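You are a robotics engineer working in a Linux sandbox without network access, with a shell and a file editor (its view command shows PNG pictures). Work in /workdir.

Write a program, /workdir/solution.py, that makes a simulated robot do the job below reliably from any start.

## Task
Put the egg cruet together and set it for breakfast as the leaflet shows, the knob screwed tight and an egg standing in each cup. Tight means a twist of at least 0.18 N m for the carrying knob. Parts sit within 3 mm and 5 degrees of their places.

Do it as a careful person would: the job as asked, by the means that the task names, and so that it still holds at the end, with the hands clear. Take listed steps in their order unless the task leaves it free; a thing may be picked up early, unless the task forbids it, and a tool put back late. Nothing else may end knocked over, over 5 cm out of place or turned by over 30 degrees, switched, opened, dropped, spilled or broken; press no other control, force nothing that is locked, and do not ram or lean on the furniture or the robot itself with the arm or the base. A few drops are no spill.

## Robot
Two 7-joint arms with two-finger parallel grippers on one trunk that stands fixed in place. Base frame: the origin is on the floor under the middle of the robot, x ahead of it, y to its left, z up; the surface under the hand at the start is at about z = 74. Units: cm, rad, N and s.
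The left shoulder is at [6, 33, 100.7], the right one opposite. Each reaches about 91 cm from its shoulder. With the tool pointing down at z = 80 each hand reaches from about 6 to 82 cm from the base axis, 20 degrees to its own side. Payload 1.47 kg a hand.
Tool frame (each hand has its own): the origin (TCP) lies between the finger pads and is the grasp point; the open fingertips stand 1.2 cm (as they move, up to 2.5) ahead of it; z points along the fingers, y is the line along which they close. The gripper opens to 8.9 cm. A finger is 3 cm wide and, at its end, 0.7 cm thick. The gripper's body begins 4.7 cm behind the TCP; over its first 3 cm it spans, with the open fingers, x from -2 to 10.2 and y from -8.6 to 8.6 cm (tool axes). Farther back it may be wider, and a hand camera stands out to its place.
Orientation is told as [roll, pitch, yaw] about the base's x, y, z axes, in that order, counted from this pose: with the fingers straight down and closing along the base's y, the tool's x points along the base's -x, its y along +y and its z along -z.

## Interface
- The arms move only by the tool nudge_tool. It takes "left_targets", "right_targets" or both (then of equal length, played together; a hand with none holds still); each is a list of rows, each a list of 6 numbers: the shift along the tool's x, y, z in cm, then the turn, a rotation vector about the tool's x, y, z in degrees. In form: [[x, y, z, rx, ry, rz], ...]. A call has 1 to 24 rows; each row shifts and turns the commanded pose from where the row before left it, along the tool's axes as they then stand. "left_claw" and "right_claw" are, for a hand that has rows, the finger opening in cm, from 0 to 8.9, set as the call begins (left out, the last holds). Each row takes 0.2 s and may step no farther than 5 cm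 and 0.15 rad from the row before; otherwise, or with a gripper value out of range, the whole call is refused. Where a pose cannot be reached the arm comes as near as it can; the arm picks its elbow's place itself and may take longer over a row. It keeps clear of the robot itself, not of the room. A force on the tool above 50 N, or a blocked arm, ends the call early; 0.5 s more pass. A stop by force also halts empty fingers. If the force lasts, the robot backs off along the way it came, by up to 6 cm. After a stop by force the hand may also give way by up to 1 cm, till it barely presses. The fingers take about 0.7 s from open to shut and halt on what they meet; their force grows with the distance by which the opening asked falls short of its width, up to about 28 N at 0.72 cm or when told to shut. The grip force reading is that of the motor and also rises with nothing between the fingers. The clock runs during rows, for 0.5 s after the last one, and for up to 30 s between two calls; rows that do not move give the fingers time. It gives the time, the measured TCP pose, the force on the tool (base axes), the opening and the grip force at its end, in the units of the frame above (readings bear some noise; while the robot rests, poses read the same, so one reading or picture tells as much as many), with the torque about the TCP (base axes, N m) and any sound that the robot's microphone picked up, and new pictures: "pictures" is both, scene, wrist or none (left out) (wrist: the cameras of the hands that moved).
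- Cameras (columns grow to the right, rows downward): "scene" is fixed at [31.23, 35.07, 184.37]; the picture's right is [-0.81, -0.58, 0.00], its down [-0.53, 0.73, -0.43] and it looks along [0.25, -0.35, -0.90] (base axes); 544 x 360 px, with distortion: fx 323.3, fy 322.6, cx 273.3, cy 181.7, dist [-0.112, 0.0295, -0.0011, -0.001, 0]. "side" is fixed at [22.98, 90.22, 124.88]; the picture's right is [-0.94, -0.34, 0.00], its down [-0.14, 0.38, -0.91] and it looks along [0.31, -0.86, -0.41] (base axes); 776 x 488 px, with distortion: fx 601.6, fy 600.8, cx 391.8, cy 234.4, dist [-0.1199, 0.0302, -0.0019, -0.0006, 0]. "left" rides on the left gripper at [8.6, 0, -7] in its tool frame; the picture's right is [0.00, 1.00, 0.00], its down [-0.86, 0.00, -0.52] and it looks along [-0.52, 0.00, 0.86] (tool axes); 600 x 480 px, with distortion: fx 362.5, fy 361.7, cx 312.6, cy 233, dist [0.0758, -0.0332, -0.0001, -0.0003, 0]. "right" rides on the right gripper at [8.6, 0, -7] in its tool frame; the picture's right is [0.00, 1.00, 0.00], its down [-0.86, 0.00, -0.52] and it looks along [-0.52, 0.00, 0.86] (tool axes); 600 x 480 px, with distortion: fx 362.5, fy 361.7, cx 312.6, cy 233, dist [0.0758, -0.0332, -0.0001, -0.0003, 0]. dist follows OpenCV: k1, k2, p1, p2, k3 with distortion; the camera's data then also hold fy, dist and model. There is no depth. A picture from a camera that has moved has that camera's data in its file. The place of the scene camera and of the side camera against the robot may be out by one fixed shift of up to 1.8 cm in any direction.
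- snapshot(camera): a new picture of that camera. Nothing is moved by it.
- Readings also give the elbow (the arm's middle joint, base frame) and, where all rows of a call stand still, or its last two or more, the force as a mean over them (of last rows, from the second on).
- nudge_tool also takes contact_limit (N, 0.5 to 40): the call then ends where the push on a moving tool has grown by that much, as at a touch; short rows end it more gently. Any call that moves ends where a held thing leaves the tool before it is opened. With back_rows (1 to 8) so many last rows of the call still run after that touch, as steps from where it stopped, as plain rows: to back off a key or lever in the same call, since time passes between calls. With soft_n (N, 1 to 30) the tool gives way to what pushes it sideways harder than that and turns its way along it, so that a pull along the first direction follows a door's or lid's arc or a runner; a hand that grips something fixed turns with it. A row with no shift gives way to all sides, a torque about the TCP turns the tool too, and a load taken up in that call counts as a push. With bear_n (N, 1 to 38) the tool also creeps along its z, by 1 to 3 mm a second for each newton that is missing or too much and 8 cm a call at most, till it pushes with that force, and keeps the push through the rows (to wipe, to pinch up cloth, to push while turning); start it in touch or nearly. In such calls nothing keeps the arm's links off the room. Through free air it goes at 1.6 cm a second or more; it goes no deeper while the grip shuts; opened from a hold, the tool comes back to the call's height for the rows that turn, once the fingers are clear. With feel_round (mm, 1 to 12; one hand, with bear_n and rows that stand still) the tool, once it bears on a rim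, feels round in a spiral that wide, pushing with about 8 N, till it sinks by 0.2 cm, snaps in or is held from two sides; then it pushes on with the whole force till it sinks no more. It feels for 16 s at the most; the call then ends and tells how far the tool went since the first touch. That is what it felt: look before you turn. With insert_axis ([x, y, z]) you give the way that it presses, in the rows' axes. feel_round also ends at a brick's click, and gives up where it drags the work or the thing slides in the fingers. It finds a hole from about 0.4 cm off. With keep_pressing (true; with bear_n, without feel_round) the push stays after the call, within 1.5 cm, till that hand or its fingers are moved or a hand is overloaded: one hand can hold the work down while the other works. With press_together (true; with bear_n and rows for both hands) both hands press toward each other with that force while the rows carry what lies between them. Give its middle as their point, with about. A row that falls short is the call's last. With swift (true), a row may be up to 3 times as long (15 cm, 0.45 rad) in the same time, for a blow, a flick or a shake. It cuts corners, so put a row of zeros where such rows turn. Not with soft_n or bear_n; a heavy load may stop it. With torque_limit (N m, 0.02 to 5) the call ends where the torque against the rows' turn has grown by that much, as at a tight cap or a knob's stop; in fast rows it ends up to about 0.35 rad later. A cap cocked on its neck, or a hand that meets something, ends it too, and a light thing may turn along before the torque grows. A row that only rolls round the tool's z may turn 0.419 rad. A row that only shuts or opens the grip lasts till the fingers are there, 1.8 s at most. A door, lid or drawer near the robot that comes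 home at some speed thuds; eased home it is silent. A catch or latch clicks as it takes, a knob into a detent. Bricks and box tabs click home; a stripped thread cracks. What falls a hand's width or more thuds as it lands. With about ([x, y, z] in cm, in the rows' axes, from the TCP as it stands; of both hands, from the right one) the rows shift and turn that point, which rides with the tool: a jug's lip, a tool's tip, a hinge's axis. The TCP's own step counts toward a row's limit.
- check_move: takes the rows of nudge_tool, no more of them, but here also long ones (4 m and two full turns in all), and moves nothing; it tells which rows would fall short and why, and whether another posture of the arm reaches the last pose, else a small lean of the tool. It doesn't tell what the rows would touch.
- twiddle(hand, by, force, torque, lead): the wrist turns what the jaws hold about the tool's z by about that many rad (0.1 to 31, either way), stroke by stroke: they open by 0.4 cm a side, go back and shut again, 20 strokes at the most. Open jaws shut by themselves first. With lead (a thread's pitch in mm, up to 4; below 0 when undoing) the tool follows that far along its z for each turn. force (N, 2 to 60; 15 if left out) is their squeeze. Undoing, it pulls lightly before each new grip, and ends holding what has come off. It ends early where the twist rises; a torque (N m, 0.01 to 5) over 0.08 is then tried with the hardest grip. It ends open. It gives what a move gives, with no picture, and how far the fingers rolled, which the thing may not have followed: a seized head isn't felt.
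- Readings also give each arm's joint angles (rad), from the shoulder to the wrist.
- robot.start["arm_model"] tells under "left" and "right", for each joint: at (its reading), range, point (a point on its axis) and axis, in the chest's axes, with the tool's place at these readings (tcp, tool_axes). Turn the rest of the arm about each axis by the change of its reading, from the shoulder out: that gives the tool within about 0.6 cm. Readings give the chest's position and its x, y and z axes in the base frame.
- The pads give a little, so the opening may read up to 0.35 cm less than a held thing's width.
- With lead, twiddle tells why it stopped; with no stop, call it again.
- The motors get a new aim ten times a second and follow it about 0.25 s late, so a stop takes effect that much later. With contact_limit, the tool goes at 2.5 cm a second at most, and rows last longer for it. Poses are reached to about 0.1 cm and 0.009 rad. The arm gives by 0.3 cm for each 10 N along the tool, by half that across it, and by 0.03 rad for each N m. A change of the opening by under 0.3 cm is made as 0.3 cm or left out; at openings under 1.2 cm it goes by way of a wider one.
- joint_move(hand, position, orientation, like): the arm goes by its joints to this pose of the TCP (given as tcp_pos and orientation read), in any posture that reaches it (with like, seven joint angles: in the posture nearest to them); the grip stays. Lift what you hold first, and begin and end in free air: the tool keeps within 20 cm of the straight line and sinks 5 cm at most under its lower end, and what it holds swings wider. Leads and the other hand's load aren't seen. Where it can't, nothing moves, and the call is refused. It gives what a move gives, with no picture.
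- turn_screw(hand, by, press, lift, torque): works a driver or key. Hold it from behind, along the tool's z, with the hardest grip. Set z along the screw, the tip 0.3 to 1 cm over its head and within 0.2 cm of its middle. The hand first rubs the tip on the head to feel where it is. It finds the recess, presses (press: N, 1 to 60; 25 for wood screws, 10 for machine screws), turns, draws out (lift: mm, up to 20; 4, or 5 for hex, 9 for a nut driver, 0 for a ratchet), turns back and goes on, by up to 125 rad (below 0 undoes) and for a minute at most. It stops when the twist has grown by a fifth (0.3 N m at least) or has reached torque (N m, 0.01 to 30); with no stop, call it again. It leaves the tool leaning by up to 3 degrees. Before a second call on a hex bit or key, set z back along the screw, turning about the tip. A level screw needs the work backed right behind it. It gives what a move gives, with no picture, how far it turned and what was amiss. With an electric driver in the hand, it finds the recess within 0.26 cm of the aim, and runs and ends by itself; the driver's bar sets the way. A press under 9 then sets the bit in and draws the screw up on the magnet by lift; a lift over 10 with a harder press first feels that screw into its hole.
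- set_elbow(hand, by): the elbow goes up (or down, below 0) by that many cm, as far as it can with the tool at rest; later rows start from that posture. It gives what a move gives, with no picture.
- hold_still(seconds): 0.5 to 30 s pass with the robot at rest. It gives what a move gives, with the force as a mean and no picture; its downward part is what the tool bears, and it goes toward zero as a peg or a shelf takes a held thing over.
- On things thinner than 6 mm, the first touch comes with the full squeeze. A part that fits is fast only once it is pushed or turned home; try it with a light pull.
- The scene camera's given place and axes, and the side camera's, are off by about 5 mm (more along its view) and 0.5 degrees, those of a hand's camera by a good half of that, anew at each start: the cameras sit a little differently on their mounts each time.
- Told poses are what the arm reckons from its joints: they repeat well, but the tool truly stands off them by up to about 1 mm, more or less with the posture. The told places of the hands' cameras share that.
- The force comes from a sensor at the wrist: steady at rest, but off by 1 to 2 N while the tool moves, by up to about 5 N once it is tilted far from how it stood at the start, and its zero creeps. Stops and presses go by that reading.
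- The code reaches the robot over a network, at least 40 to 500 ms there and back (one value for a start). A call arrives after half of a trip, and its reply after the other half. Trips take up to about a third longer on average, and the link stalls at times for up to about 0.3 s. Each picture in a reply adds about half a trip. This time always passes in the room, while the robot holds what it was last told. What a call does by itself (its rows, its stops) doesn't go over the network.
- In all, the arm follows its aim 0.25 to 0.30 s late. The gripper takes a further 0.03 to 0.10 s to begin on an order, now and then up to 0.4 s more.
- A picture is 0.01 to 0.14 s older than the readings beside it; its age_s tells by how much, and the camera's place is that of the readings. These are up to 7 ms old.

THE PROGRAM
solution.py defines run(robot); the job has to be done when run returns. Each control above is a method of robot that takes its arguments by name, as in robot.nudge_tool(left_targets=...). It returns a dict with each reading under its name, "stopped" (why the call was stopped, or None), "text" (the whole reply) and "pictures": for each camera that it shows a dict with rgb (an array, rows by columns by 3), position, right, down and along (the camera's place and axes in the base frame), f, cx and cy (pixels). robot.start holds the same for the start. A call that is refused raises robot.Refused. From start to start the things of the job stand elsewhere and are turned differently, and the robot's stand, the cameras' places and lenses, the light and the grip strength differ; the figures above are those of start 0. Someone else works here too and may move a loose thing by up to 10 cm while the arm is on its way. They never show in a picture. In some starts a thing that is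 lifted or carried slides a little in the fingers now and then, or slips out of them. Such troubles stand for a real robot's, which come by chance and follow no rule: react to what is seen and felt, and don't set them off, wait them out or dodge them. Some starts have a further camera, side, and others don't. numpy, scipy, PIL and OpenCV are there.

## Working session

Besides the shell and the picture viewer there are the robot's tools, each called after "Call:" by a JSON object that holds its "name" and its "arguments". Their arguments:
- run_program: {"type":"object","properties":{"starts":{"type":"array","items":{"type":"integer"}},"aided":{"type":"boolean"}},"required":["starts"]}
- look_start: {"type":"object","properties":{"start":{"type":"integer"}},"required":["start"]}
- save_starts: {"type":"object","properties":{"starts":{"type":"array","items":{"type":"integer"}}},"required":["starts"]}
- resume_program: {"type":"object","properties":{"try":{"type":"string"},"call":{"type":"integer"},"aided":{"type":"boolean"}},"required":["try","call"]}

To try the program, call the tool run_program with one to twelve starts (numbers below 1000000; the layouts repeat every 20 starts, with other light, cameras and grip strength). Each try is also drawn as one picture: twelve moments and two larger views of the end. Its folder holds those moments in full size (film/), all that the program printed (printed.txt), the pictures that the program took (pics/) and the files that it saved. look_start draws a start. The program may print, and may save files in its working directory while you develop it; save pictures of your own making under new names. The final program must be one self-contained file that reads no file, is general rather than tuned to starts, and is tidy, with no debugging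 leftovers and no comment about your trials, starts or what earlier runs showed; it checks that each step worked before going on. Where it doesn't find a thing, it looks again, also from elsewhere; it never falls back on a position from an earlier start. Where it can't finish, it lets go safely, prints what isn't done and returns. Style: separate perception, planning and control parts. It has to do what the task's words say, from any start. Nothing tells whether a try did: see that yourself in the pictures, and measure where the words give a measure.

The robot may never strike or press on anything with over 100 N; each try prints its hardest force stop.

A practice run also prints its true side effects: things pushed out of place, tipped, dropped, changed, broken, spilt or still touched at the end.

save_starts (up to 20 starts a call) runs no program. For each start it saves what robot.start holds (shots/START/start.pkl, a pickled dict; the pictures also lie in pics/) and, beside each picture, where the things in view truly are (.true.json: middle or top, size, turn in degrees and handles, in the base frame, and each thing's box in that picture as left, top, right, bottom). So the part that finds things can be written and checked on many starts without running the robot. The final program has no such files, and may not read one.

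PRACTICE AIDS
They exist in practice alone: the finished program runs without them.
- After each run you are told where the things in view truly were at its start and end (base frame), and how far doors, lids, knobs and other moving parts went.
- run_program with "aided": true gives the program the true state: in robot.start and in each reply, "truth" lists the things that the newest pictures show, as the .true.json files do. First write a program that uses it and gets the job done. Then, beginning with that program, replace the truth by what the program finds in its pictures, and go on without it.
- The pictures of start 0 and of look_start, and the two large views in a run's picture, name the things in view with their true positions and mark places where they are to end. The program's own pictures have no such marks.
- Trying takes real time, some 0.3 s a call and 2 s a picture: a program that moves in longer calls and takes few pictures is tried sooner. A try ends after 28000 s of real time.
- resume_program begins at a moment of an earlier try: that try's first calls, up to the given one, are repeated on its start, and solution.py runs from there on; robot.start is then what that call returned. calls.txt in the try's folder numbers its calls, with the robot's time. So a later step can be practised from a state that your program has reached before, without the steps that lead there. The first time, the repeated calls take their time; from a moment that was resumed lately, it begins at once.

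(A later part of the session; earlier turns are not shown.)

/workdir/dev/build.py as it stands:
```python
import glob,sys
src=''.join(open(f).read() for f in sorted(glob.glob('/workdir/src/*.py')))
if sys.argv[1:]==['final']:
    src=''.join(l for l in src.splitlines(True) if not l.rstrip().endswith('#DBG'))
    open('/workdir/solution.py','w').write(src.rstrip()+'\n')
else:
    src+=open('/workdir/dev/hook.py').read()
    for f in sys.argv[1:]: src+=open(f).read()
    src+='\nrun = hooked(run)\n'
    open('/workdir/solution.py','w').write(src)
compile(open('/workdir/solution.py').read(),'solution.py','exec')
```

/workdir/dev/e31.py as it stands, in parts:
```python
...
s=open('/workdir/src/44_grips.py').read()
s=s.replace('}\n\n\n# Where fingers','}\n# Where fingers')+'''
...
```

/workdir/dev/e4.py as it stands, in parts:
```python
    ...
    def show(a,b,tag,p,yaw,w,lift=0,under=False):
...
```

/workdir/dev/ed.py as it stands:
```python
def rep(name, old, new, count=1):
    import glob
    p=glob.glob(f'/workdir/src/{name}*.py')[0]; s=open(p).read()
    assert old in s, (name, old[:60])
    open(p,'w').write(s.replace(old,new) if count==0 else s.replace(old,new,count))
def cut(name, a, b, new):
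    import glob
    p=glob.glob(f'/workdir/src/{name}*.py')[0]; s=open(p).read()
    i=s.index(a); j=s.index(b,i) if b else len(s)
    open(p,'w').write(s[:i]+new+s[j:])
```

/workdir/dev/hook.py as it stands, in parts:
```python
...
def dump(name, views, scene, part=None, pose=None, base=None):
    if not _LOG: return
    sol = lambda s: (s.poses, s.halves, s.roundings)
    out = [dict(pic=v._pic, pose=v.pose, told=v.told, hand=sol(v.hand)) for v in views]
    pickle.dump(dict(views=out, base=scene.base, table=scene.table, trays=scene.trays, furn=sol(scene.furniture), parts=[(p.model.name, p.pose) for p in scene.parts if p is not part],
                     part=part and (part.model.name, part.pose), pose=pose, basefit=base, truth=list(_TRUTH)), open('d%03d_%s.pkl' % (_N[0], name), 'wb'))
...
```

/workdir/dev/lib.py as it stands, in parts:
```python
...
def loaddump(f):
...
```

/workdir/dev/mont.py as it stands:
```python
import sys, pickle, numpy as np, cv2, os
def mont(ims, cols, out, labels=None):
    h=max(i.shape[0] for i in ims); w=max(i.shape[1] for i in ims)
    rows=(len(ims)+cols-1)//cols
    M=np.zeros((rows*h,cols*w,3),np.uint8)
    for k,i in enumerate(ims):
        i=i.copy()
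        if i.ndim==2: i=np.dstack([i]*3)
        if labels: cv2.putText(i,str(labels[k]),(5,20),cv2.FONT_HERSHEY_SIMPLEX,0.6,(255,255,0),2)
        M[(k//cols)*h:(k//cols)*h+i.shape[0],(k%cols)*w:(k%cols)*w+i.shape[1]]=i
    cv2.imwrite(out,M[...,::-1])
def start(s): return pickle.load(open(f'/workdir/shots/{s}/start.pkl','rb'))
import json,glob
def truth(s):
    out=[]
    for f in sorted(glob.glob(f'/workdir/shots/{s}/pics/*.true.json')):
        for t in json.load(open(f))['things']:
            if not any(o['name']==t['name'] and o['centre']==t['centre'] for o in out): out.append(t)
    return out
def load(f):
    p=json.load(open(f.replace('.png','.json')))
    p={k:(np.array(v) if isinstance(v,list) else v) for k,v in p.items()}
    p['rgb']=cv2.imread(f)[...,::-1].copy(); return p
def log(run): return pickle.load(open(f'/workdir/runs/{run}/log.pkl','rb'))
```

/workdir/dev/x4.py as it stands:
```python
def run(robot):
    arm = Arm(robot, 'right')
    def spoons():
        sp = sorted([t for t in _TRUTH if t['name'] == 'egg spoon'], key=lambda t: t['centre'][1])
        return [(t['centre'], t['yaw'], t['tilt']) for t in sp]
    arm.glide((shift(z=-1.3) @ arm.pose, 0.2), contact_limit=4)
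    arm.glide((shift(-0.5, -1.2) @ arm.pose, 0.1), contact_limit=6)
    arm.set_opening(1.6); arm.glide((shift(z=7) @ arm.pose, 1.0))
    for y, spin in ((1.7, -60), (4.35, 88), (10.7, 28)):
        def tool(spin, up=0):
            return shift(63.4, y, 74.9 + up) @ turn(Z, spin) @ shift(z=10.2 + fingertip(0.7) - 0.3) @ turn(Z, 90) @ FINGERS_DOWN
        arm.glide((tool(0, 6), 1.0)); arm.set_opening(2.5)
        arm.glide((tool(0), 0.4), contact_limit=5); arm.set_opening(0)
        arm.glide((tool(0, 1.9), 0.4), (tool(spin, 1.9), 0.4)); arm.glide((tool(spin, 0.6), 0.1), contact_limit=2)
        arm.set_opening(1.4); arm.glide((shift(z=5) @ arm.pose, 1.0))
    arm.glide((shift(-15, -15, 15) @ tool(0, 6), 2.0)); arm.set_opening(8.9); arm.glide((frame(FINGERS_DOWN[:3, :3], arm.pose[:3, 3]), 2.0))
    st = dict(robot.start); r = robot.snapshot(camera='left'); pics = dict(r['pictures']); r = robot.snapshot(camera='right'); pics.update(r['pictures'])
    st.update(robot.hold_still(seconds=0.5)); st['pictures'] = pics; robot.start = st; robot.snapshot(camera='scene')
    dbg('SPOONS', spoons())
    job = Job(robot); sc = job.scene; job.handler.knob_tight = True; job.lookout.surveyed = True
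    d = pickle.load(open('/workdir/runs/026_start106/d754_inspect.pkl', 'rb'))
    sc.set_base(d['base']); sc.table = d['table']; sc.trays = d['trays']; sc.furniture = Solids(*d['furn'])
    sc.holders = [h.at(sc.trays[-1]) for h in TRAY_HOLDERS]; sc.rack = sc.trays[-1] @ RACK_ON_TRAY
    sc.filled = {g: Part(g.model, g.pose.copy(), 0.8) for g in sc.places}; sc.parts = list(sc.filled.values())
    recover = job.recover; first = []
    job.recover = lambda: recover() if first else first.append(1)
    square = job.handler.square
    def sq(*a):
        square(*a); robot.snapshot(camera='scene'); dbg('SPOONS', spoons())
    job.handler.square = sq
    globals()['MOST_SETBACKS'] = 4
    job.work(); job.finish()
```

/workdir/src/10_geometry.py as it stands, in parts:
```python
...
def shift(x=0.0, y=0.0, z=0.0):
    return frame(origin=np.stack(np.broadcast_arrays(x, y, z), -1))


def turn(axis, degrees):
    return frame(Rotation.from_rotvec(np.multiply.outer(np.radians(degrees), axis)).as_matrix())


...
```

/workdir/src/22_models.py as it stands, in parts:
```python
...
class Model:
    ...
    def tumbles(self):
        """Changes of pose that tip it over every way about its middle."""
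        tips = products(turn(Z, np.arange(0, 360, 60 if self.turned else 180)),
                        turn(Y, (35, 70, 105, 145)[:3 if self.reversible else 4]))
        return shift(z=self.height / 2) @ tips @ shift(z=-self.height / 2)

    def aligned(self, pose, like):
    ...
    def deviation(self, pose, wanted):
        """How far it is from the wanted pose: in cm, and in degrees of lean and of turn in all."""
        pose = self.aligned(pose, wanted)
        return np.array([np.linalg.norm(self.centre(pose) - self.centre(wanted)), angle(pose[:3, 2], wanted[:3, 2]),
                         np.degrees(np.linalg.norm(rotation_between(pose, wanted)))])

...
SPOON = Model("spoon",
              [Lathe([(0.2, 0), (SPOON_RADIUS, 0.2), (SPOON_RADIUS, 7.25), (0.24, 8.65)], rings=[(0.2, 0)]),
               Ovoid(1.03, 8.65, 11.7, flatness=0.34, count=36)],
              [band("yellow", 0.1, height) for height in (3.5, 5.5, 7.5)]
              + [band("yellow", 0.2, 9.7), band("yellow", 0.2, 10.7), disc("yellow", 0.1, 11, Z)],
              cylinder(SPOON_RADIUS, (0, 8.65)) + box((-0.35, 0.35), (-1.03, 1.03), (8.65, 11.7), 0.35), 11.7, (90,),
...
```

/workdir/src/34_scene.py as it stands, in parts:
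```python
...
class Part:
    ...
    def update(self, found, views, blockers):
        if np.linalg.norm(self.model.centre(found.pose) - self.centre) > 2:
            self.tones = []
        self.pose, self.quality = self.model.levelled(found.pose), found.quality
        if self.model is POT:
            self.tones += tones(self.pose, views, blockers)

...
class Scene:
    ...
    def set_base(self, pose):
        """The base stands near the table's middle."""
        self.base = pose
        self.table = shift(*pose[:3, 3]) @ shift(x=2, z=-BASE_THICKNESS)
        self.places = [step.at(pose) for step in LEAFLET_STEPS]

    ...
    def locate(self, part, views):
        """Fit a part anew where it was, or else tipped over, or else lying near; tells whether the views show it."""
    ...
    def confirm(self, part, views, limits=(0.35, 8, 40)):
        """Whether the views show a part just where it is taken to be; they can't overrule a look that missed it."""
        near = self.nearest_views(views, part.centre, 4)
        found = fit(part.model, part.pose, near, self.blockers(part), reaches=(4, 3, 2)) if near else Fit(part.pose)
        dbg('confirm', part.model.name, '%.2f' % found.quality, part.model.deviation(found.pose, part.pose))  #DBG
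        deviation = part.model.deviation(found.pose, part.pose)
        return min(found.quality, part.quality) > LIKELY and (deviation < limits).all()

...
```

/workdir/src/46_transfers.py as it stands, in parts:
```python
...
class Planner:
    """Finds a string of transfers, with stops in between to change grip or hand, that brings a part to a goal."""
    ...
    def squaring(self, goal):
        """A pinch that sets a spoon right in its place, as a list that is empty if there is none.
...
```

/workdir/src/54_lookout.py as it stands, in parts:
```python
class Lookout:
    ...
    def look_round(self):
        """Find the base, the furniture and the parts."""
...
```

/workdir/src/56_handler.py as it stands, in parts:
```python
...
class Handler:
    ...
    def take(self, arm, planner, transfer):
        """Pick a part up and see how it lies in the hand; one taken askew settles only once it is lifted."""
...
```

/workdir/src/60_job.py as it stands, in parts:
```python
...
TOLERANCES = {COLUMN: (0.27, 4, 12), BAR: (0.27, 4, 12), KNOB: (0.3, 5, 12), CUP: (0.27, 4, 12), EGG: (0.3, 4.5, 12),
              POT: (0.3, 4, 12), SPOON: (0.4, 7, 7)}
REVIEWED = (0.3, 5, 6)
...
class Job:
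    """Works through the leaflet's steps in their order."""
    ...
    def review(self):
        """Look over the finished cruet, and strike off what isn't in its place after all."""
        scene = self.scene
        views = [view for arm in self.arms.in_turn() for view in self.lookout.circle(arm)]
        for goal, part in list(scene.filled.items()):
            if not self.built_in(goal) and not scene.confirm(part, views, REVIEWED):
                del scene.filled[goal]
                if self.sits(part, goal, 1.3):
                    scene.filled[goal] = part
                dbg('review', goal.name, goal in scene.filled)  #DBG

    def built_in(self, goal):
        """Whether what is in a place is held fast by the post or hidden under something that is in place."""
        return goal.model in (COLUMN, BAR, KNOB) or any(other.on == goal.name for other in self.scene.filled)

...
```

Call:
{"name": "resume_program", "arguments": {"try": "035_start146", "call": 832, "aided": true}}

```text
start 146: the program ran to its end; ended at 2855 s after 643 calls; force stops 0; side effects: none; picture: runs/039_start146/film.png
truly, at the start (base frame, cm): wooden column middle [48.9, 28.4, 75.2], turned -91.0 degrees; spoon bar middle [77.0, 40.5, 75.4], turned 37.0 degrees; egg cup middle [57.4, 45.0, 77.1], turned -90.0 degrees; boiled egg middle [49.3, -21.6, 76.8], turned 2.0 degrees; egg cup middle [64.8, 26.8, 77.1], turned -170.0 degrees; boiled egg middle [49.4, -5.4, 76.8], turned 118.0 degrees; egg cup middle [65.9, 45.0, 77.1], turned -90.0 degrees; boiled egg middle [63.8, -16.3, 77.7], turned 153.0 degrees; egg cup middle [65.9, 36.5, 77.1], turned -90.0 degrees; boiled egg middle [71.8, -20.2, 77.5], turned -97.0 degrees; egg spoon middle [75.7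, -9.4, 80.7], turned -92.0 degrees; egg spoon middle [75.6, -13.9, 80.7], turned -92.0 degrees; egg spoon middle [75.4, -18.4, 80.7], turned -92.0 degrees; egg spoon middle [75.2, -22.9, 80.7], turned -92.0 degrees; salt pot middle [64.7, -29.2, 77.7], turned -16.0 degrees; pepper pot middle [75.5, -31.9, 77.7], turned -137.0 degrees
truly, at the end (base frame, cm): wooden column middle [63.3, 7.5, 78.1], turned -57.0 degrees; spoon bar middle [63.4, 7.5, 81.1], turned 90.0 degrees; egg cup middle [58.7, 4.0, 77.1], turned 85.0 degrees; boiled egg middle [58.6, 4.0, 79.8], turned -16.0 degrees; egg cup middle [68.1, 3.9, 77.1], turned 176.0 degrees; boiled egg middle [68.1, 3.9, 79.7], turned 154.0 degrees; egg cup middle [68.1, 11.1, 77.1], turned -98.0 degrees; boiled egg middle [68.1, 11.2, 79.7], turned 79.0 degrees; egg cup middle [58.8, 11.1, 77.1], turned -118.0 degrees; boiled egg middle [58.7, 11.2, 79.7], turned -32.0 degrees; egg spoon middle [63.5, 10.6, 80.7], turned 90.0 degrees; egg spoon middle [63.4, 13.5, 81.5], turned -89.0 degrees; egg spoon middle [63.5, 1.6, 80.7], turned -151.0 degrees; egg spoon middle [63.4, 4.2, 80.7], turned -3.0 degrees; salt pot middle [63.4, 16.6, 77.7], turned -54.0 degrees; pepper pot middle [63.4, -1.5, 77.7], turned -94.0 degrees
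setback: the pot is not where it was
setback: the egg is not where it was
setback: the fingers didn't close on the egg as they should
setback: the fingers didn't close on the egg as they should
not done: egg 3, salt pot, pepper pot, spoon 1, spoon 3
```

```bash
cd /workdir; cp bak/solution_034.py solution.py; grep -v "\] base\|drift" runs/039*/log.txt | cut -c1-220 | sed 's/  */ /g' | head -150
```

```text
[2 1749 0] >> nudge_tool stopped in row 9 (right hand): touch | 
[10 1767 1] >> nudge_tool stopped in row 9 (right hand): touch | 
[26 1799 1] >> nudge_tool stopped in row 2 (right hand): touch | 
[35 1811 1] SPOONS [([63.5, 1.6, 80.7], -151.0, 3), ([63.4, 4.2, 80.7], -3.0, 2), ([63.5, 10.6, 80.7], 90.0, 3), ([63.4, 13.5, 81.5], -89.0, 6)]
[74 1882 2] confirm egg 0.37 [0.41 8.24 8.24]
[80 1892 3] locate egg [68.48 3.72 79.66] t4 h67 q 0.92 0.90 1.2 ERR [ 0.38 -0.18 -0.04] truth tilt 0
[80 1892 3] deviation egg 1 [0.44 3.8 3.8 ] [ 0.42 -0.14 -0.07]
[94 1917 5] tipped [68.48 4.15 79.45] t7 h-135 0.59 [68.48 4.16 79.42] t7 h-144 0.61
[94 1917 5] locate egg [68.48 4.15 79.45] t7 h-135 q 0.64 0.88 2.1 ERR [ 0.38 0.25 -0.25] truth tilt 0
[94 1917 6] deviation egg 1 [0.58 7.4 7.4 ] [ 0.42 0.29 -0.28]
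[94 1917 6] review egg 1 False
[94 1917 6] confirm egg 0.47 [0.49 2.4 2.4 ]
[101 1929 7] locate egg [68.12 10.94 79.16] t3 h-22 q 0.89 1.00 1.0 ERR [ 0.02 -0.26 -0.54] truth tilt 0
[101 1929 7] deviation egg 2 [0.58 2.87 2.87] [ 0.09 -0.13 -0.56]
[115 1949 9] tipped [68.43 11.21 79.56] t3 h176 0.69 [68.44 11.22 79.55] t5 h-165 0.70
[115 1949 9] locate egg [68.43 11.21 79.56] t3 h176 q 0.75 0.88 2.1 ERR [ 0.33 0.01 -0.14] truth tilt 0
[115 1949 10] deviation egg 2 [0.38 2.51 2.51] [ 0.31 0.15 -0.16]
[115 1949 10] review egg 2 True
[115 1949 10] confirm egg 0.42 [0.18 6.47 6.47]
[121 1959 10] locate egg [58.88 3.78 79.36] t4 h158 q 0.89 0.96 1.0 ERR [ 0.28 -0.12 -0.34] truth tilt 0
[121 1959 11] deviation egg 3 [0.44 3.99 3.99] [ 0.25 -0.03 -0.37]
[132 1977 12] locate egg [58.9 3.86 79.36] t2 h143 q 0.88 0.95 2.1 ERR [ 0.3 -0.04 -0.34] truth tilt 0
[132 1977 13] deviation egg 3 [0.44 1.9 1.9 ] [ 0.24 0.04 -0.37]
[132 1977 13] review egg 3 False
[132 1977 13] confirm egg 0.62 [0.43 3.04 3.04]
[137 1985 14] tipped [59.09 11.06 79.42] t5 h172 0.70 [59.05 11.04 79.42] t5 h110 0.71
[137 1985 14] locate egg [59.09 11.06 79.42] t5 h172 q 0.76 0.89 0.9 ERR [ 0.39 -0.14 -0.28] truth tilt 0
[137 1985 14] deviation egg 4 [0.36 4.83 4.83] [ 0.18 0.1 -0.29]
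[137 1985 14] review egg 4 True
[137 1985 14] confirm pot 0.53 [0.4 0.8 0.8]
[144 1995 15] locate pot [63.52 16.39 77.34] t0 h45 q 0.70 1.00 1.5 ERR [ 0.12 -0.21 -0.36] truth tilt 0
[144 1995 15] deviation salt pot [0.42 0.18 0.18] [ 0.21 -0.05 -0.36]
[156 2014 16] locate pot [63.47 16.52 77.3 ] t2 h-68 q 0.61 1.00 3.1 ERR [ 0.07 -0.08 -0.4 ] truth tilt 0
[156 2014 17] deviation salt pot [0.44 2.1 2.1 ] [ 0.16 0.08 -0.4 ]
[156 2014 17] review salt pot False
[156 2014 17] confirm pot 0.32 [0.32 4.48 4.48]
[164 2026 18] locate pot [63.63 -1.62 77.31] t3 h39 q 0.60 1.00 1.5 ERR [ 0.23 -0.12 -0.39] truth tilt 0
[164 2026 18] deviation pepper pot [0.5 2.46 2.46] [ 0.25 -0.06 -0.43]
[178 2049 20] tipped [63.89 -1.86 77.13] t173 h-79 0.28 [64.16 -2.06 77.41] t149 h-26 0.25
[178 2049 22] near [64.25 -2.02 78.8 ] t152 h-60 0.27
[178 2049 22] locate pot [63.89 -1.86 77.13] t173 h-79 q 0.28 1.00 3.0 ERR [ 0.49 -0.36 -0.57] truth tilt 0
[178 2049 22] TROUBLE the pot is not where it was
[178 2049 22] LOOK AGAIN
[238 2148 24] confirm cup 0.21 [0.38 1.32 1.32]
[238 2148 24] confirm cup 0.32 [0.18 0.1 0.1 ]
[238 2148 24] confirm egg 0.41 [0.29 9.84 9.84]
[238 2148 24] confirm egg 0.78 [0.64 8.03 8.03]
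[238 2148 25] confirm egg 0.54 [0.23 0.65 0.65]
[238 2148 25] confirm egg 0.46 [0.33 3.73 3.73]
[238 2148 25] confirm pot 0.41 [0.17 2.71 2.71]
[238 2148 25] confirm pot 0.28 [0.14 3.75 3.75]
[238 2148 25] confirm spoon 0.17 [0.25 2.26 2.27]
[238 2148 25] confirm spoon 0.27 [0.06 1.28 2.92]
[238 2148 25] confirm spoon 0.17 [0.11 2.11 4.6 ]
[238 2148 25] confirm spoon 0.21 [0.2 0.7 3.23]
[245 2160 26] tipped [68.11 3.94 77.13] t0 h155 0.40 [68.84 4.28 76.95] t30 h-124 0.21
[245 2160 28] near [64.76 0.61 78.75] t155 h-43 0.07
[245 2160 28] locate cup [68.11 3.94 77.13] t0 h155 q 0.64 0.45 1.3 ERR [0.01 0.04 0.03] truth tilt 0
[256 2181 28] locate cup [58.92 3.96 76.52] t2 h-48 q 0.77 0.87 1.1 ERR [ 0.22 0.06 -0.58] truth tilt 0
[264 2192 29] locate egg [68.54 3.93 79.6 ] t1 h172 q 0.90 0.90 1.1 ERR [ 0.44 0.03 -0.1 ] truth tilt 0
[270 2202 30] locate egg [68.14 10.82 79.3 ] t10 h59 q 0.87 0.99 1.1 ERR [ 0.04 -0.38 -0.4 ] truth tilt 0
[275 2208 30] locate pot [63.6 -1.7 77.33] t2 h61 q 0.65 1.00 1.5 ERR [ 0.2 -0.2 -0.37] truth tilt 0
[282 2219 31] tipped [63.44 3.98 80.61] t2 h-69 0.41 [64.81 4.19 81.42] t38 h-145 0.17
[282 2219 32] near [65.19 2.5 80.36] t152 h37 0.27
[282 2219 32] locate spoon [63.44 3.98 80.61] t2 h-69 q 0.49 0.76 1.4 ERR [ 0.04 -0.22 -0.09] truth tilt 2
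[289 2231 33] locate spoon [63.67 10.42 80.34] t3 h-30 q 0.69 0.79 1.2 ERR [ 0.17 -0.18 -0.36] truth tilt 3
[294 2238 34] tipped [63.79 1.46 80.86] t4 h-61 0.43 [62.09 1.83 81.03] t33 h-5 0.16
[294 2238 34] near [65.89 2.23 80.79] t32 h-151 0.20
[294 2238 34] locate spoon [63.79 1.46 80.86] t4 h-61 q 0.52 0.75 1.6 ERR [ 0.29 -0.14 0.16] truth tilt 3
[302 2250 35] tipped [63.31 13.35 80.93] t5 h50 0.47 [62.03 12.29 81.03] t33 h3 0.18
[302 2250 36] near [65.12 11.98 80.53] t29 h134 0.17
[302 2250 36] locate spoon [63.31 13.35 80.93] t5 h50 q 0.51 0.90 1.6 ERR [-0.09 -0.15 -0.57] truth tilt 6
[302 2250 36] gone []
[302 2250 36] gone []
[308 2260 37] locate egg [68.17 3.69 79.18] t4 h-9 q 0.91 0.99 1.0 ERR [ 0.07 -0.21 -0.52] truth tilt 0
[308 2260 37] deviation egg 1 [0.59 3.73 3.73] [ 0.05 -0.22 -0.55]
[324 2285 38] locate egg [68.51 4. 79.53] t2 h-148 q 0.85 0.94 1.9 ERR [ 0.41 0.1 -0.17] truth tilt 0
[324 2285 39] deviation egg 1 [0.26 1.82 1.82] [ 0.14 0.08 -0.2 ]
[329 2293 40] tipped [59.01 3.83 79.43] t7 h179 0.73 [59.02 3.83 79.43] t8 h-163 0.74
[329 2293 40] locate egg [59.01 3.83 79.43] t7 h179 q 0.78 0.91 1.1 ERR [ 0.41 -0.07 -0.27] truth tilt 0
[329 2293 40] deviation egg 3 [0.38 6.65 6.65] [ 0.14 -0.2 -0.3 ]
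[342 2313 41] locate egg [58.85 3.93 79.32] t2 h-172 q 0.87 0.94 2.0 ERR [ 0.25 0.03 -0.38] truth tilt 0
[342 2313 42] deviation egg 3 [0.41 1.56 1.56] [ 0.01 -0.02 -0.41]
[342 2313 43] plan egg 3 ['R:0.0+0.3+0.1(t2>0)']
[345 2322 43] ready [-0.18 0.53 -0. ] q 0.85 0.96 0.5 opening 6.00
[347 2327 43] closed egg 4.10 [-1.69 5.51 -7.14] [ 0.2 0.29 -0.31]
[348 2328 43] held 4.10 [ 0.36 -0.45 0.01] q 0.95 1.00 0.2 ERR [ 0.29 0.4 -0.34] truth tilt 1
[351 2333 43] follow egg [-0.76 -0.09 0.45 -0.53 -0.08 0.45] [ 0.14 -2.35 -0.01] q 0.91 0.80 still 0.33 was 0.00 SLID
[351 2333 43] aim ERR [-0.44 0.39 -0.85] truth tilt 3
[351 2333 43] way down egg 3 [58.66 3.83 79.73] t0 h84 0.10
[353 2335 43] follow egg [ 0.01 -0. 0.05 -0.11 -0.01 0.05] [-0.06 1.16 0. ] q 0.93 0.80 still 0.91 was 0.91 
[353 2335 43] aim ERR [-0.26 0.51 -0.85] truth tilt 1
[356 2345 43] lowered [ 0.21 0.05 -0.38] [-1.3 1.4 2.1] 4.10
[365 2358 44] tipped [58.42 3.38 79.5 ] t11 h99 0.49 [58.58 3.22 79.02] t119 h-134 0.54
[365 2358 44] locate egg [58.58 3.22 79.02] t119 h-134 q 0.65 0.76 0.9 ERR [-0.02 -0.78 -0.78] truth tilt 12
[365 2358 45] deviation egg 3 [ 1.12 119.44 119.44] [-0.29 -0.81 -0.72]
[378 2380 47] tipped [58.36 4.35 79.62] t144 h-163 0.33 [58.24 4.5 79.88] t129 h164 0.35
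[378 2380 48] near [62.26 6.15 78.38] t39 h-87 0.22
[378 2380 48] locate egg [58.36 4.35 79.62] t144 h-163 q 0.39 0.76 2.7 ERR [-0.24 0.35 -0.18] truth tilt 12
[378 2380 48] TROUBLE the egg is not where it was
[379 2384 48] LOOK AGAIN
[440 2485 50] confirm cup 0.44 [0.12 3.55 3.55]
[440 2485 50] confirm egg 0.29 [ 0.27 11.13 11.13]
[440 2485 50] confirm egg 0.59 [0.16 8.23 8.23]
[440 2485 50] confirm egg 0.41 [ 0.29 18.41 18.41]
[440 2485 50] confirm egg 0.43 [0.29 1.26 1.26]
[440 2485 51] confirm pot 0.39 [0.19 2.71 2.71]
[440 2485 51] confirm pot 0.35 [0.25 4.39 4.39]
[440 2485 51] confirm spoon 0.24 [ 0.3 2.74 10.31]
[440 2485 51] confirm spoon 0.44 [0.15 0.15 0.87]
[440 2485 51] confirm spoon 0.32 [0.32 1.51 6.02]
[440 2485 51] confirm spoon 0.38 [0.11 2.98 3.56]
[446 2494 51] locate egg [68.53 3.96 79.59] t1 h-168 q 0.91 0.93 1.1 ERR [ 0.43 0.06 -0.11] truth tilt 0
[456 2510 52] locate egg [68.11 10.92 79.16] t3 h5 q 0.89 1.00 1.0 ERR [ 0.01 -0.28 -0.54] truth tilt 0
[462 2519 53] locate egg [58.83 3.9 79.44] t15 h155 q 0.85 0.97 1.0 ERR [ 0.23 -0.1 -0.36] truth tilt 12
[467 2526 54] locate pot [63.69 -1.58 77.3 ] t1 h-145 q 0.72 1.00 1.5 ERR [ 0.29 -0.08 -0.4 ] truth tilt 0
[474 2537 55] tipped [63.54 3.83 80.85] t2 h-85 0.46 [62.45 3.6 80.53] t39 h18 0.20
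[474 2537 56] near [69.6 8.12 76.06] t90 h-29 0.15
[474 2537 56] locate spoon [63.54 3.83 80.85] t2 h-85 q 0.50 0.88 1.5 ERR [ 0.14 -0.37 0.15] truth tilt 2
[482 2552 57] tipped [63.84 1.51 80.73] t4 h-83 0.54 [64.42 0.65 80.49] t23 h124 0.16
[482 2552 57] locate spoon [63.84 1.51 80.73] t4 h-83 q 0.58 0.91 1.6 ERR [ 0.34 -0.09 0.03] truth tilt 3
[482 2552 57] gone []
[482 2552 57] gone []
[487 2559 57] locate egg [58.83 3.88 79.46] t16 h154 q 0.89 0.95 1.1 ERR [ 0.23 -0.12 -0.34] truth tilt 12
[487 2559 58] deviation egg 3 [ 0.28 15.84 15.84] [-0.04 0. -0.28]
[498 2577 59] locate egg [58.87 3.99 79.49] t14 h156 q 0.93 0.94 2.1 ERR [ 0.27 -0.01 -0.31] truth tilt 12
[498 2577 60] deviation egg 3 [ 0.24 13.58 13.58] [-0. -0.04 -0.24]
[498 2577 61] plan egg 3 ['L:0.0+0.7+0.3(t7>7)']
[503 2586 61] ready [ 0.03 0.04 -0. ] q 0.93 0.90 0.6 opening 5.40
[505 2596 61] closed egg 4.52 [-0.11 -0.18 -2.64] [-0.02 0.07 -0.16]
[505 2596 61] width 4.52
[507 2599 61] TROUBLE the fingers didn't close on the egg as they should
[508 2601 61] LOOK AGAIN
[569 2697 63] confirm cup 0.40 [0.15 2.85 2.85]
[569 2697 63] confirm egg 0.36 [ 0.22 23.79 23.79]
[569 2697 63] confirm egg 0.61 [0.13 4.84 4.84]
[569 2697 63] confirm egg 0.49 [0.22 1.28 1.28]
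[569 2697 63] confirm egg 0.44 [0.27 3.64 3.64]
[569 2697 63] confirm pot 0.41 [0.18 2.75 2.75]
[569 2697 63] confirm pot 0.32 [0.11 2.5 2.5 ]
[569 2697 63] confirm spoon 0.27 [ 0.16 1.67 10.7 ]
[569 2697 63] confirm spoon 0.45 [0.11 0.67 0.77]
[569 2697 64] confirm spoon 0.31 [0.2 1.44 5.9 ]
[569 2697 64] confirm spoon 0.39 [0.15 3.14 3.86]
[574 2706 65] tipped [67.87 3.84 78.98] t6 h119 0.48 [67.9 4.01 78.96] t12 h-102 0.47
[574 2706 65] near [66.61 6.64 78.4 ] t95 h135 0.49
[574 2706 65] locate egg [67.87 3.84 78.98] t6 h119 q 0.50 0.94 0.9 ERR [-0.23 -0.06 -0.72] truth tilt 0
[581 2720 66] tipped [64.28 -1.45 76.98] t1 h-47 0.53 [63.37 -2.29 77.11] t138 h44 0.37
[581 2720 66] locate pot [64.28 -1.45 76.98] t1 h-47 q 0.53 1.00 1.5 ERR [ 0.88 0.05 -0.72] truth tilt 0
[589 2733 67] tipped [64.27 4.14 80.15] t1 h-168 0.27 [63.14 3.7 80.25] t25 h-124 0.18
```

```bash
cd /workdir/dev; cat > x5.py <<'E'
def run(robot):
    st = dict(robot.start); pics = dict(robot.snapshot(camera='left')['pictures']); pics.update(robot.snapshot(camera='right')['pictures'])
    st['pictures'] = pics; robot.start = st
    job = Job(robot); sc = job.scene
    job.lookout.find_parts = lambda *a: None
    job.lookout.look_round()
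    sol = lambda s: (s.poses, s.halves, s.roundings)
    pickle.dump(dict(base=sc.base, table=sc.table, trays=sc.trays, furn=sol(sc.furniture), ref={a.hand: (a.mount, a.offset) for a in job.arms}), open('calib.pkl', 'wb'))
E
python build.py x5.py
```

```text
(no output)
```

Call:
{"name": "resume_program", "arguments": {"try": "035_start146", "call": 8, "aided": true}}

```text
start 146: the program ran to its end; ended at 112 s after 69 calls; force stops 0; side effects: none; picture: runs/040_start146/film.png
truly, at the start (base frame, cm): wooden column middle [48.9, 28.4, 75.2], turned -91.0 degrees; spoon bar middle [77.0, 40.5, 75.4], turned 37.0 degrees; egg cup middle [57.4, 45.0, 77.1], turned -90.0 degrees; boiled egg middle [49.3, -21.6, 76.8], turned 2.0 degrees; egg cup middle [64.8, 26.8, 77.1], turned -170.0 degrees; boiled egg middle [49.4, -5.4, 76.8], turned 118.0 degrees; egg cup middle [65.9, 45.0, 77.1], turned -90.0 degrees; boiled egg middle [63.8, -16.3, 77.7], turned 153.0 degrees; egg cup middle [65.9, 36.5, 77.1], turned -90.0 degrees; boiled egg middle [71.8, -20.2, 77.5], turned -97.0 degrees; egg spoon middle [75.7, -9.4, 80.7], turned -92.0 degrees; egg spoon middle [75.6, -13.9, 80.7], turned -92.0 degrees; egg spoon middle [75.4, -18.4, 80.7], turned -92.0 degrees; egg spoon middle [75.2, -22.9, 80.7], turned -92.0 degrees; salt pot middle [64.7, -29.2, 77.7], turned -16.0 degrees; pepper pot middle [75.5, -31.9, 77.7], turned -137.0 degrees
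truly, at the end (base frame, cm): wooden column middle [48.9, 28.4, 75.2], turned -91.0 degrees; spoon bar middle [77.0, 40.5, 75.4], turned 37.0 degrees; egg cup middle [57.4, 45.0, 77.1], turned -90.0 degrees; boiled egg middle [49.3, -21.6, 76.8], turned 2.0 degrees; egg cup middle [64.8, 26.8, 77.1], turned -170.0 degrees; boiled egg middle [49.4, -5.4, 76.8], turned 118.0 degrees; egg cup middle [65.9, 45.0, 77.1], turned -90.0 degrees; boiled egg middle [63.8, -16.3, 77.7], turned 153.0 degrees; egg cup middle [65.9, 36.5, 77.1], turned -90.0 degrees; boiled egg middle [71.8, -20.2, 77.5], turned -97.0 degrees; egg spoon middle [75.7, -9.4, 80.7], turned -92.0 degrees; egg spoon middle [75.6, -13.9, 80.7], turned -92.0 degrees; egg spoon middle [75.4, -18.4, 80.7], turned -92.0 degrees; egg spoon middle [75.2, -22.9, 80.7], turned -92.0 degrees; salt pot middle [64.7, -29.2, 77.7], turned -16.0 degrees; pepper pot middle [75.5, -31.9, 77.7], turned -137.0 degrees
```

```bash
cd /workdir/dev; cat ../runs/040*/log.txt | cut -c1-200; python - <<'E'
s=open('x4.py').read()
s=s.replace("'/workdir/runs/026_start106/d754_inspect.pkl'","'/workdir/runs/040_start146/calib.pkl'")
s=s.replace("    sc.set_base(d['base'])","    for a in job.arms: a.mount, a.offset = d['ref'][a.hand]; a.take(st)\n    sc.set_base(d['base'])")
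s=s.replace("((1.7, -60), (4.35, 88), (10.7, 28))","((1.7, -60), (4.35, 88))")
s=s.replace("shift(-0.5, -1.2) @ arm.pose, 0.1), contact_limit=6","shift(-0.3, 0.6) @ arm.pose, 0.1), contact_limit=6")
s=s.replace("['MOST_SETBACKS'] = 4","['MOST_SETBACKS'] = 2")
open('x4.py','w').write(s)
E
python build.py x4.py
```

```text
[21 42 2] calib left 6 [ 0.05  0.22 -0.32] [-0.24  0.12  0.1 ] [63.51  7.49 75.71] [ 0.07 -0.02  0.07]
[55 90 2] calib right 6 [ 0.43  0.17 -0.84] [-0.09  0.43  0.16] [63.44  7.53 75.71] [ 0.08 -0.03  0.06]
[69 112 3] table [65.51  7.49 74.01] [65.31  7.61 74.04] 0.83 1.00
[69 112 5] teabox [29.18 38.65] 4.24 0.73 0.90
[69 112 5] end maxrss MB 344
```

Call:
{"name": "resume_program", "arguments": {"try": "035_start146", "call": 832, "aided": true}}

```text
start 146: the program ran to its end; ended at 2274 s after 312 calls; force stops 0; side effects: none; picture: runs/041_start146/film.png
truly, at the start (base frame, cm): wooden column middle [48.9, 28.4, 75.2], turned -91.0 degrees; spoon bar middle [77.0, 40.5, 75.4], turned 37.0 degrees; egg cup middle [57.4, 45.0, 77.1], turned -90.0 degrees; boiled egg middle [49.3, -21.6, 76.8], turned 2.0 degrees; egg cup middle [64.8, 26.8, 77.1], turned -170.0 degrees; boiled egg middle [49.4, -5.4, 76.8], turned 118.0 degrees; egg cup middle [65.9, 45.0, 77.1], turned -90.0 degrees; boiled egg middle [63.8, -16.3, 77.7], turned 153.0 degrees; egg cup middle [65.9, 36.5, 77.1], turned -90.0 degrees; boiled egg middle [71.8, -20.2, 77.5], turned -97.0 degrees; egg spoon middle [75.7, -9.4, 80.7], turned -92.0 degrees; egg spoon middle [75.6, -13.9, 80.7], turned -92.0 degrees; egg spoon middle [75.4, -18.4, 80.7], turned -92.0 degrees; egg spoon middle [75.2, -22.9, 80.7], turned -92.0 degrees; salt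 pot middle [64.7, -29.2, 77.7], turned -16.0 degrees; pepper pot middle [75.5, -31.9, 77.7], turned -137.0 degrees
truly, at the end (base frame, cm): wooden column middle [63.3, 7.5, 78.1], turned -57.0 degrees; spoon bar middle [63.4, 7.5, 81.1], turned 90.0 degrees; egg cup middle [58.7, 3.9, 77.1], turned 88.0 degrees; boiled egg middle [58.6, 3.9, 79.7], turned -5.0 degrees; egg cup middle [68.1, 3.9, 77.1], turned 176.0 degrees; boiled egg middle [68.1, 3.9, 79.7], turned 154.0 degrees; egg cup middle [68.1, 11.1, 77.1], turned -98.0 degrees; boiled egg middle [68.1, 11.2, 79.7], turned 79.0 degrees; egg cup middle [58.8, 11.1, 77.1], turned -118.0 degrees; boiled egg middle [58.7, 11.2, 79.7], turned -32.0 degrees; egg spoon middle [63.5, 10.6, 80.7], turned 90.0 degrees; egg spoon middle [63.3, 13.5, 81.5], turned -90.0 degrees; egg spoon middle [63.5, 1.6, 80.7], turned -152.0 degrees; egg spoon middle [63.5, 4.4, 80.7], turned -90.0 degrees; salt pot middle [63.4, 16.6, 77.7], turned -54.0 degrees; pepper pot middle [63.4, -1.5, 77.7], turned -94.0 degrees
setback: the spoon is not where it was
the cruet is put together and set
```

```bash
cd /workdir; cp bak/solution_034.py solution.py; grep -v "\] base\|drift" runs/041*/log.txt | cut -c1-220 | sed 's/  */ /g' | head -120
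```

```text
[27 1802 1] SPOONS [([63.5, 1.6, 80.7], -152.0, 2), ([63.4, 4.2, 80.7], -2.0, 0), ([63.5, 10.6, 80.7], 90.0, 3), ([63.3, 13.5, 81.5], -90.0, 8)]
[66 1871 2] confirm egg 0.91 [0.06 1.54 1.54]
[66 1871 2] confirm egg 0.87 [0.08 0.85 0.85]
[66 1871 2] confirm egg 0.88 [0.13 0.81 0.81]
[66 1871 2] confirm egg 0.86 [0.09 1.05 1.05]
[66 1871 2] confirm pot 0.54 [0.19 0.69 0.69]
[66 1871 2] confirm pot 0.63 [0.09 1.34 1.34]
[66 1871 2] confirm spoon 0.28 [0.16 0.71 5.7 ]
[73 1882 3] tipped [63.57 4.19 80. ] t1 h-69 0.42 [65.29 2.1 80.73] t32 h177 0.16
[73 1882 4] near [67.81 -1.66 79.32] t64 h132 0.19
[73 1882 4] locate spoon [63.57 4.19 80. ] t1 h-69 q 0.51 0.74 1.4 ERR [ 0.17 -0.01 -0.7 ] truth tilt 0
[73 1882 4] deviation spoon 1 [ 0.76 0.74 23.35] [ 0.1 -0.07 -0.75]
[89 1910 5] tipped [63.52 4.37 80.88] t2 h49 0.33 [63.37 4.48 80.17] t148 h11 0.14
[89 1910 7] near [65.09 2.57 81.22] t161 h40 0.16
[89 1910 7] locate spoon [63.52 4.37 80.88] t2 h49 q 0.44 0.66 2.9 ERR [0.12 0.17 0.18] truth tilt 0
[89 1910 7] TROUBLE the spoon is not where it was
[90 1914 7] LOOK AGAIN
[150 2012 9] confirm egg 0.82 [0.07 0.86 0.86]
[150 2012 9] confirm egg 0.88 [0.02 0.45 0.45]
[150 2012 9] confirm egg 0.87 [0.12 0.33 0.33]
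[150 2012 9] confirm egg 0.82 [0.09 1.34 1.34]
[150 2012 9] confirm pot 0.64 [0.1 0.29 0.29]
[150 2012 9] confirm pot 0.64 [0.08 2.05 2.05]
[150 2012 9] confirm spoon 0.28 [ 0.07 1.33 10.56]
[150 2012 9] confirm spoon 0.68 [0.15 3.58 4.02]
[150 2012 9] confirm spoon 0.35 [0.29 0.85 3.4 ]
[150 2012 9] confirm spoon 0.27 [0.17 2.06 3.94]
[159 2026 10] tipped [63.48 4.21 80.77] t1 h-34 0.44 [65.21 3.26 80.81] t31 h151 0.19
[159 2026 11] near [65.2 3.19 80.34] t29 h148 0.22
[159 2026 11] locate spoon [63.48 4.21 80.77] t1 h-34 q 0.50 0.82 1.4 ERR [0.08 0.01 0.07] truth tilt 0
[166 2039 11] tipped [63.7 1.63 80.86] t2 h-66 0.55 [61.71 1.43 81.36] t35 h-2 0.14
[166 2039 11] locate spoon [63.7 1.63 80.86] t2 h-66 q 0.58 0.91 1.6 ERR [0.2 0.03 0.16] truth tilt 2
[173 2050 12] locate spoon [63.42 13.39 81.48] t8 h107 q 0.72 0.95 1.6 ERR [ 0.12 -0.11 -0.02] truth tilt 8
[173 2050 12] gone []
[173 2050 12] gone []
[181 2064 13] tipped [63.48 4.23 80.71] t1 h-31 0.54 [63.61 4.42 80.47] t35 h58 0.26
[181 2064 13] locate spoon [63.48 4.23 80.71] t1 h-31 q 0.60 0.85 1.5 ERR [0.08 0.03 0.01] truth tilt 0
[181 2064 13] deviation spoon 1 [ 0.08 1.02 61.24] [-0.03 -0.05 -0.05]
[196 2088 14] tipped [63.43 4.18 80.73] t1 h-50 0.47 [63.55 4.39 80.56] t101 h87 0.15
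[196 2088 16] near [62.39 2.54 81.01] t143 h141 0.16
[196 2088 16] locate spoon [63.43 4.18 80.73] t1 h-50 q 0.58 0.73 2.6 ERR [ 0.03 -0.02 0.03] truth tilt 0
[196 2088 16] deviation spoon 1 [ 0.12 0.98 85.36] [-0.05 -0.1 -0.03]
[196 2088 16] plan spoon 1 ['L:0.2+0.4+0.4(t0>0)']
[200 2098 16] ready [ 0.04 -0.06 0. ] q 0.70 0.46 0.5 opening 4.50
[203 2104 16] squared 1.98 -15.00 [0.05 0.21 0. ] [0.4 0.2 0.3] False
[206 2107 16] SPOONS [([63.5, 1.6, 80.7], -152.0, 2), ([63.3, 4.2, 80.7], -17.0, 3), ([63.5, 10.6, 80.7], 90.0, 3), ([63.3, 13.5, 81.5], -90.0, 8)]
[215 2119 17] locate spoon [63.41 4.11 80.73] t4 h-109 q 0.70 0.81 1.5 ERR [ 0.11 -0.09 0.03] truth tilt 3
[215 2119 17] deviation spoon 1 [ 0.17 3.72 72.62] [-0.08 -0.15 -0.03]
[227 2135 18] locate spoon [63.37 4.12 80.73] t4 h-105 q 0.66 0.80 2.9 ERR [ 0.07 -0.08 0.03] truth tilt 3
[227 2135 18] deviation spoon 1 [ 0.18 3.72 73.26] [-0.11 -0.14 -0.03]
[227 2135 18] plan spoon 1 ['L:0.2+0.4+0.4(t0>0)']
[229 2139 18] ready [ 0.01 -0.05 0. ] q 0.68 0.57 0.5 opening 4.50
[232 2145 18] squared 1.86 -15.00 [0.12 0.46 0. ] [-0.2 -1.4 2.8] False
[235 2148 18] SPOONS [([63.5, 1.6, 80.7], -152.0, 2), ([63.4, 4.5, 80.7], -35.0, 0), ([63.5, 10.6, 80.7], 90.0, 3), ([63.3, 13.5, 81.5], -90.0, 8)]
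[243 2160 19] locate spoon [63.48 4.39 80.67] t1 h-81 q 0.67 0.80 1.5 ERR [ 0.08 -0.11 -0.03] truth tilt 0
[243 2160 19] deviation spoon 1 [ 0.18 0.5 50.44] [ 0.01 0.15 -0.08]
[255 2176 20] tipped [63.43 4.37 80.72] t1 h-58 0.52 [65.37 3.69 80.8 ] t38 h-134 0.13
[255 2176 20] locate spoon [63.43 4.37 80.72] t1 h-58 q 0.64 0.75 2.9 ERR [ 0.03 -0.13 0.02] truth tilt 0
[255 2176 21] deviation spoon 1 [ 0.13 0.46 55.09] [-0.05 0.11 -0.04]
[255 2176 21] plan spoon 1 ['L:0.2+0.4+0.4(t0>0)']
[257 2180 21] ready [ 0.02 -0.06 -0. ] q 0.67 0.72 0.5 opening 4.50
[260 2186 21] squared 0.46 0 [ 0. -0.01 0. ] [0.1 0.5 0.4] False
[263 2189 21] SPOONS [([63.5, 1.6, 80.7], -152.0, 2), ([63.5, 4.4, 80.7], -90.0, 1), ([63.5, 10.6, 80.7], 90.0, 3), ([63.3, 13.5, 81.5], -90.0, 8)]
[271 2201 21] locate spoon [63.54 4.43 80.75] t2 h139 q 0.69 0.81 1.5 ERR [0.04 0.03 0.05] truth tilt 1
[271 2201 21] deviation spoon 1 [0.19 1.66 2.27] [ 0.06 0.18 -0. ]
[310 2270 22] confirm egg 0.91 [0.08 1.08 1.08]
[310 2270 22] confirm egg 0.89 [0.07 1.84 1.84]
[310 2270 22] confirm egg 0.88 [0.14 0.82 0.82]
[310 2270 22] confirm egg 0.85 [0.09 0.63 0.63]
[310 2270 22] confirm pot 0.62 [0.16 0.75 0.75]
[310 2270 22] confirm pot 0.67 [0.1 1.41 1.41]
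[310 2270 22] confirm spoon 0.61 [0.16 2.74 3.47]
[310 2270 22] confirm spoon 0.65 [0.22 1.16 1.56]
[310 2270 23] confirm spoon 0.62 [0.06 0.93 2.92]
[310 2270 23] confirm spoon 0.56 [0.11 0.17 0.26]
[312 2274 23] end maxrss MB 355
```

```bash
cd /workdir/dev; cat > t95.py <<'E'
from lib import *
import sys
from multiprocessing import Pool
VERBOSE=False
import lib; lib.VERBOSE=False
def one(f):
    try: views,sc,part,d=loaddump(f)
    except Exception: return None
    if part.model is not SPOON: return None
    sc.parts.append(part); ok=sc.locate(part,views)
    return f,ok,part.quality,part.pose
if __name__=='__main__':
    fs=[]
    for r in sorted(glob.glob('../runs/02[5-8]_*')+glob.glob('../runs/041*')):
        import re
        ns=set(re.findall(r'^\[(\d+) \S+ \S+\] locate spoon \[',open(r+'/log.txt').read(),re.M))
        fs+=[f'{r}/d{int(n):03d}_inspect.pkl' for n in ns]
    fs=[f for f in sorted(fs) if os.path.exists(f)]
    print(len(fs))
    with Pool(os.cpu_count()) as p: res=[r for r in p.map(one,fs,2) if r]
    pickle.dump(res,open(f'../tmp/{sys.argv[1]}.pkl','wb'))
E
nproc; export OMP_NUM_THREADS=1 OPENBLAS_NUM_THREADS=1; time python t95.py before
cat > e62.py <<'E'
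from ed import *
rep('22', '''        """Changes of pose that tip it over every way about its middle."""''', '''        """Changes of pose that tip it over every way about its middle, or roll it where that shows."""''')
rep('22', '''        return shift(z=self.height / 2) @ tips @ shift(z=-self.height / 2)
''', '''        if not self.turned and not self.stands:
            tips = np.concatenate([tips, turn(Z, (45, 90, 135))])
        return shift(z=self.height / 2) @ tips @ shift(z=-self.height / 2)
''')
rep('60', '''            if not self.built_in(goal) and not scene.confirm(part, views, REVIEWED):
''', '''            strayed = (part.model.deviation(part.pose, goal.pose) > TOLERANCES[part.model]).any()
            if not self.built_in(goal) and (strayed or not scene.confirm(part, views, REVIEWED)):
''')
E
python e62.py; time python t95.py after
```

```text
2
428
428
real	1m36.045s
user	2m55.860s
sys	0m12.088s

real	1m34.483s
user	2m55.398s
sys	0m9.936s
```

```bash
cd /workdir/dev; python - <<'E'
from lib import *
a=pickle.load(open('../tmp/before.pkl','rb')); b=pickle.load(open('../tmp/after.pkl','rb'))
print(len(a),len(b))
for x,y in zip(a,b):
    dv=SPOON.deviation(x[3],y[3])
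    if x[1]!=y[1] or dv[0]>0.05 or dv[2]>1: print(x[0][8:],x[1],y[1],'%.2f %.2f'%(x[2],y[2]),dv,show(SPOON,y[3]),'yaw %.0f'%np.degrees(np.arctan2(y[3][1,1],y[3][0,1])))
E
sed -i "s/\['MOST_SETBACKS'\] = 2/['MOST_SETBACKS'] = 3/; s/((1.7, -60), (4.35, 88))/((1.7, -60), (4.35, 9))/; s/recover = job.recover; first = \[\]/recover = job.recover; first = [1]/" x4.py
cat >> x4.py <<'E'
_plan = Planner.plan
def plan(self, source, goal):
    if goal.name == 'spoon 4' and source.name == goal.name: return self.squaring(goal)
    return _plan(self, source, goal)
Planner.plan = plan
E
python build.py x4.py
```

```text
428 428
025_start99/d680_inspect.pkl True True 0.50 0.56 [ 0.052  2.862 30.079] [63.37  5.73 80.68] t4 h133 yaw -97
027_start103/d1067_inspect.pkl True True 0.76 0.55 [0.048 1.998 1.998] [ 46.31 -10.46  74.37] t90 h-132 yaw -42
027_start103/d1825_inspect.pkl True True 0.53 0.72 [0.242 0.233 0.233] [ 48.7  -10.18  74.37] t90 h48 yaw 138
028_start504/d1259_inspect.pkl False True 0.00 0.52 [ 3.163 12.245 32.278] [72.62  3.79 75.82] t97 h42 yaw -44
028_start505/d929_inspect.pkl True True 0.54 0.64 [0.059 1.93  1.93 ] [40.5  -0.58 74.38] t90 h20 yaw 110
041_start146/d073_inspect.pkl True True 0.42 0.55 [ 0.687  1.035 69.141] [63.53  4.19 80.69] t2 h-101 yaw 178
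041_start146/d089_inspect.pkl False True 0.00 0.49 [ 0.711  0.538 70.747] [63.45  4.19 80.7 ] t1 h-77 yaw 176
041_start146/d159_inspect.pkl True True 0.44 0.56 [ 0.047  0.602 61.069] [63.44  4.19 80.74] t1 h-63 yaw 177
```

Call:
{"name": "resume_program", "arguments": {"try": "035_start146", "call": 832, "aided": true}}

```text
start 146: the program ran to its end; ended at 3031 s after 801 calls; force stops 0; side effects: none; picture: runs/042_start146/film.png
truly, at the start (base frame, cm): wooden column middle [48.9, 28.4, 75.2], turned -91.0 degrees; spoon bar middle [77.0, 40.5, 75.4], turned 37.0 degrees; egg cup middle [57.4, 45.0, 77.1], turned -90.0 degrees; boiled egg middle [49.3, -21.6, 76.8], turned 2.0 degrees; egg cup middle [64.8, 26.8, 77.1], turned -170.0 degrees; boiled egg middle [49.4, -5.4, 76.8], turned 118.0 degrees; egg cup middle [65.9, 45.0, 77.1], turned -90.0 degrees; boiled egg middle [63.8, -16.3, 77.7], turned 153.0 degrees; egg cup middle [65.9, 36.5, 77.1], turned -90.0 degrees; boiled egg middle [71.8, -20.2, 77.5], turned -97.0 degrees; egg spoon middle [75.7, -9.4, 80.7], turned -92.0 degrees; egg spoon middle [75.6, -13.9, 80.7], turned -92.0 degrees; egg spoon middle [75.4, -18.4, 80.7], turned -92.0 degrees; egg spoon middle [75.2, -22.9, 80.7], turned -92.0 degrees; salt pot middle [64.7, -29.2, 77.7], turned -16.0 degrees; pepper pot middle [75.5, -31.9, 77.7], turned -137.0 degrees
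truly, at the end (base frame, cm): wooden column middle [63.3, 7.6, 78.1], turned -57.0 degrees; spoon bar middle [63.4, 7.5, 81.1], turned 90.0 degrees; egg cup middle [58.7, 3.9, 77.1], turned 88.0 degrees; boiled egg middle [58.6, 3.9, 79.7], turned -5.0 degrees; egg cup middle [68.1, 3.9, 77.1], turned 176.0 degrees; boiled egg middle [68.2, 3.9, 79.7], turned 153.0 degrees; egg cup middle [68.1, 11.1, 77.1], turned -99.0 degrees; boiled egg middle [68.1, 11.2, 79.7], turned 79.0 degrees; egg cup middle [58.8, 11.1, 77.1], turned -118.0 degrees; boiled egg middle [58.8, 11.2, 79.7], turned -32.0 degrees; egg spoon middle [63.5, 10.7, 80.7], turned 90.0 degrees; egg spoon middle [63.4, 13.4, 81.4], turned -100.0 degrees; egg spoon middle [63.4, 1.9, 80.7], turned -90.0 degrees; egg spoon middle [63.5, 4.4, 80.7], turned -90.0 degrees; salt pot middle [63.4, 16.6, 77.7], turned -54.0 degrees; pepper pot middle [63.4, -1.5, 77.7], turned -94.0 degrees
setback: the spoon doesn't stay in its place
setback: the spoon doesn't stay in its place
not done: spoon 4
```

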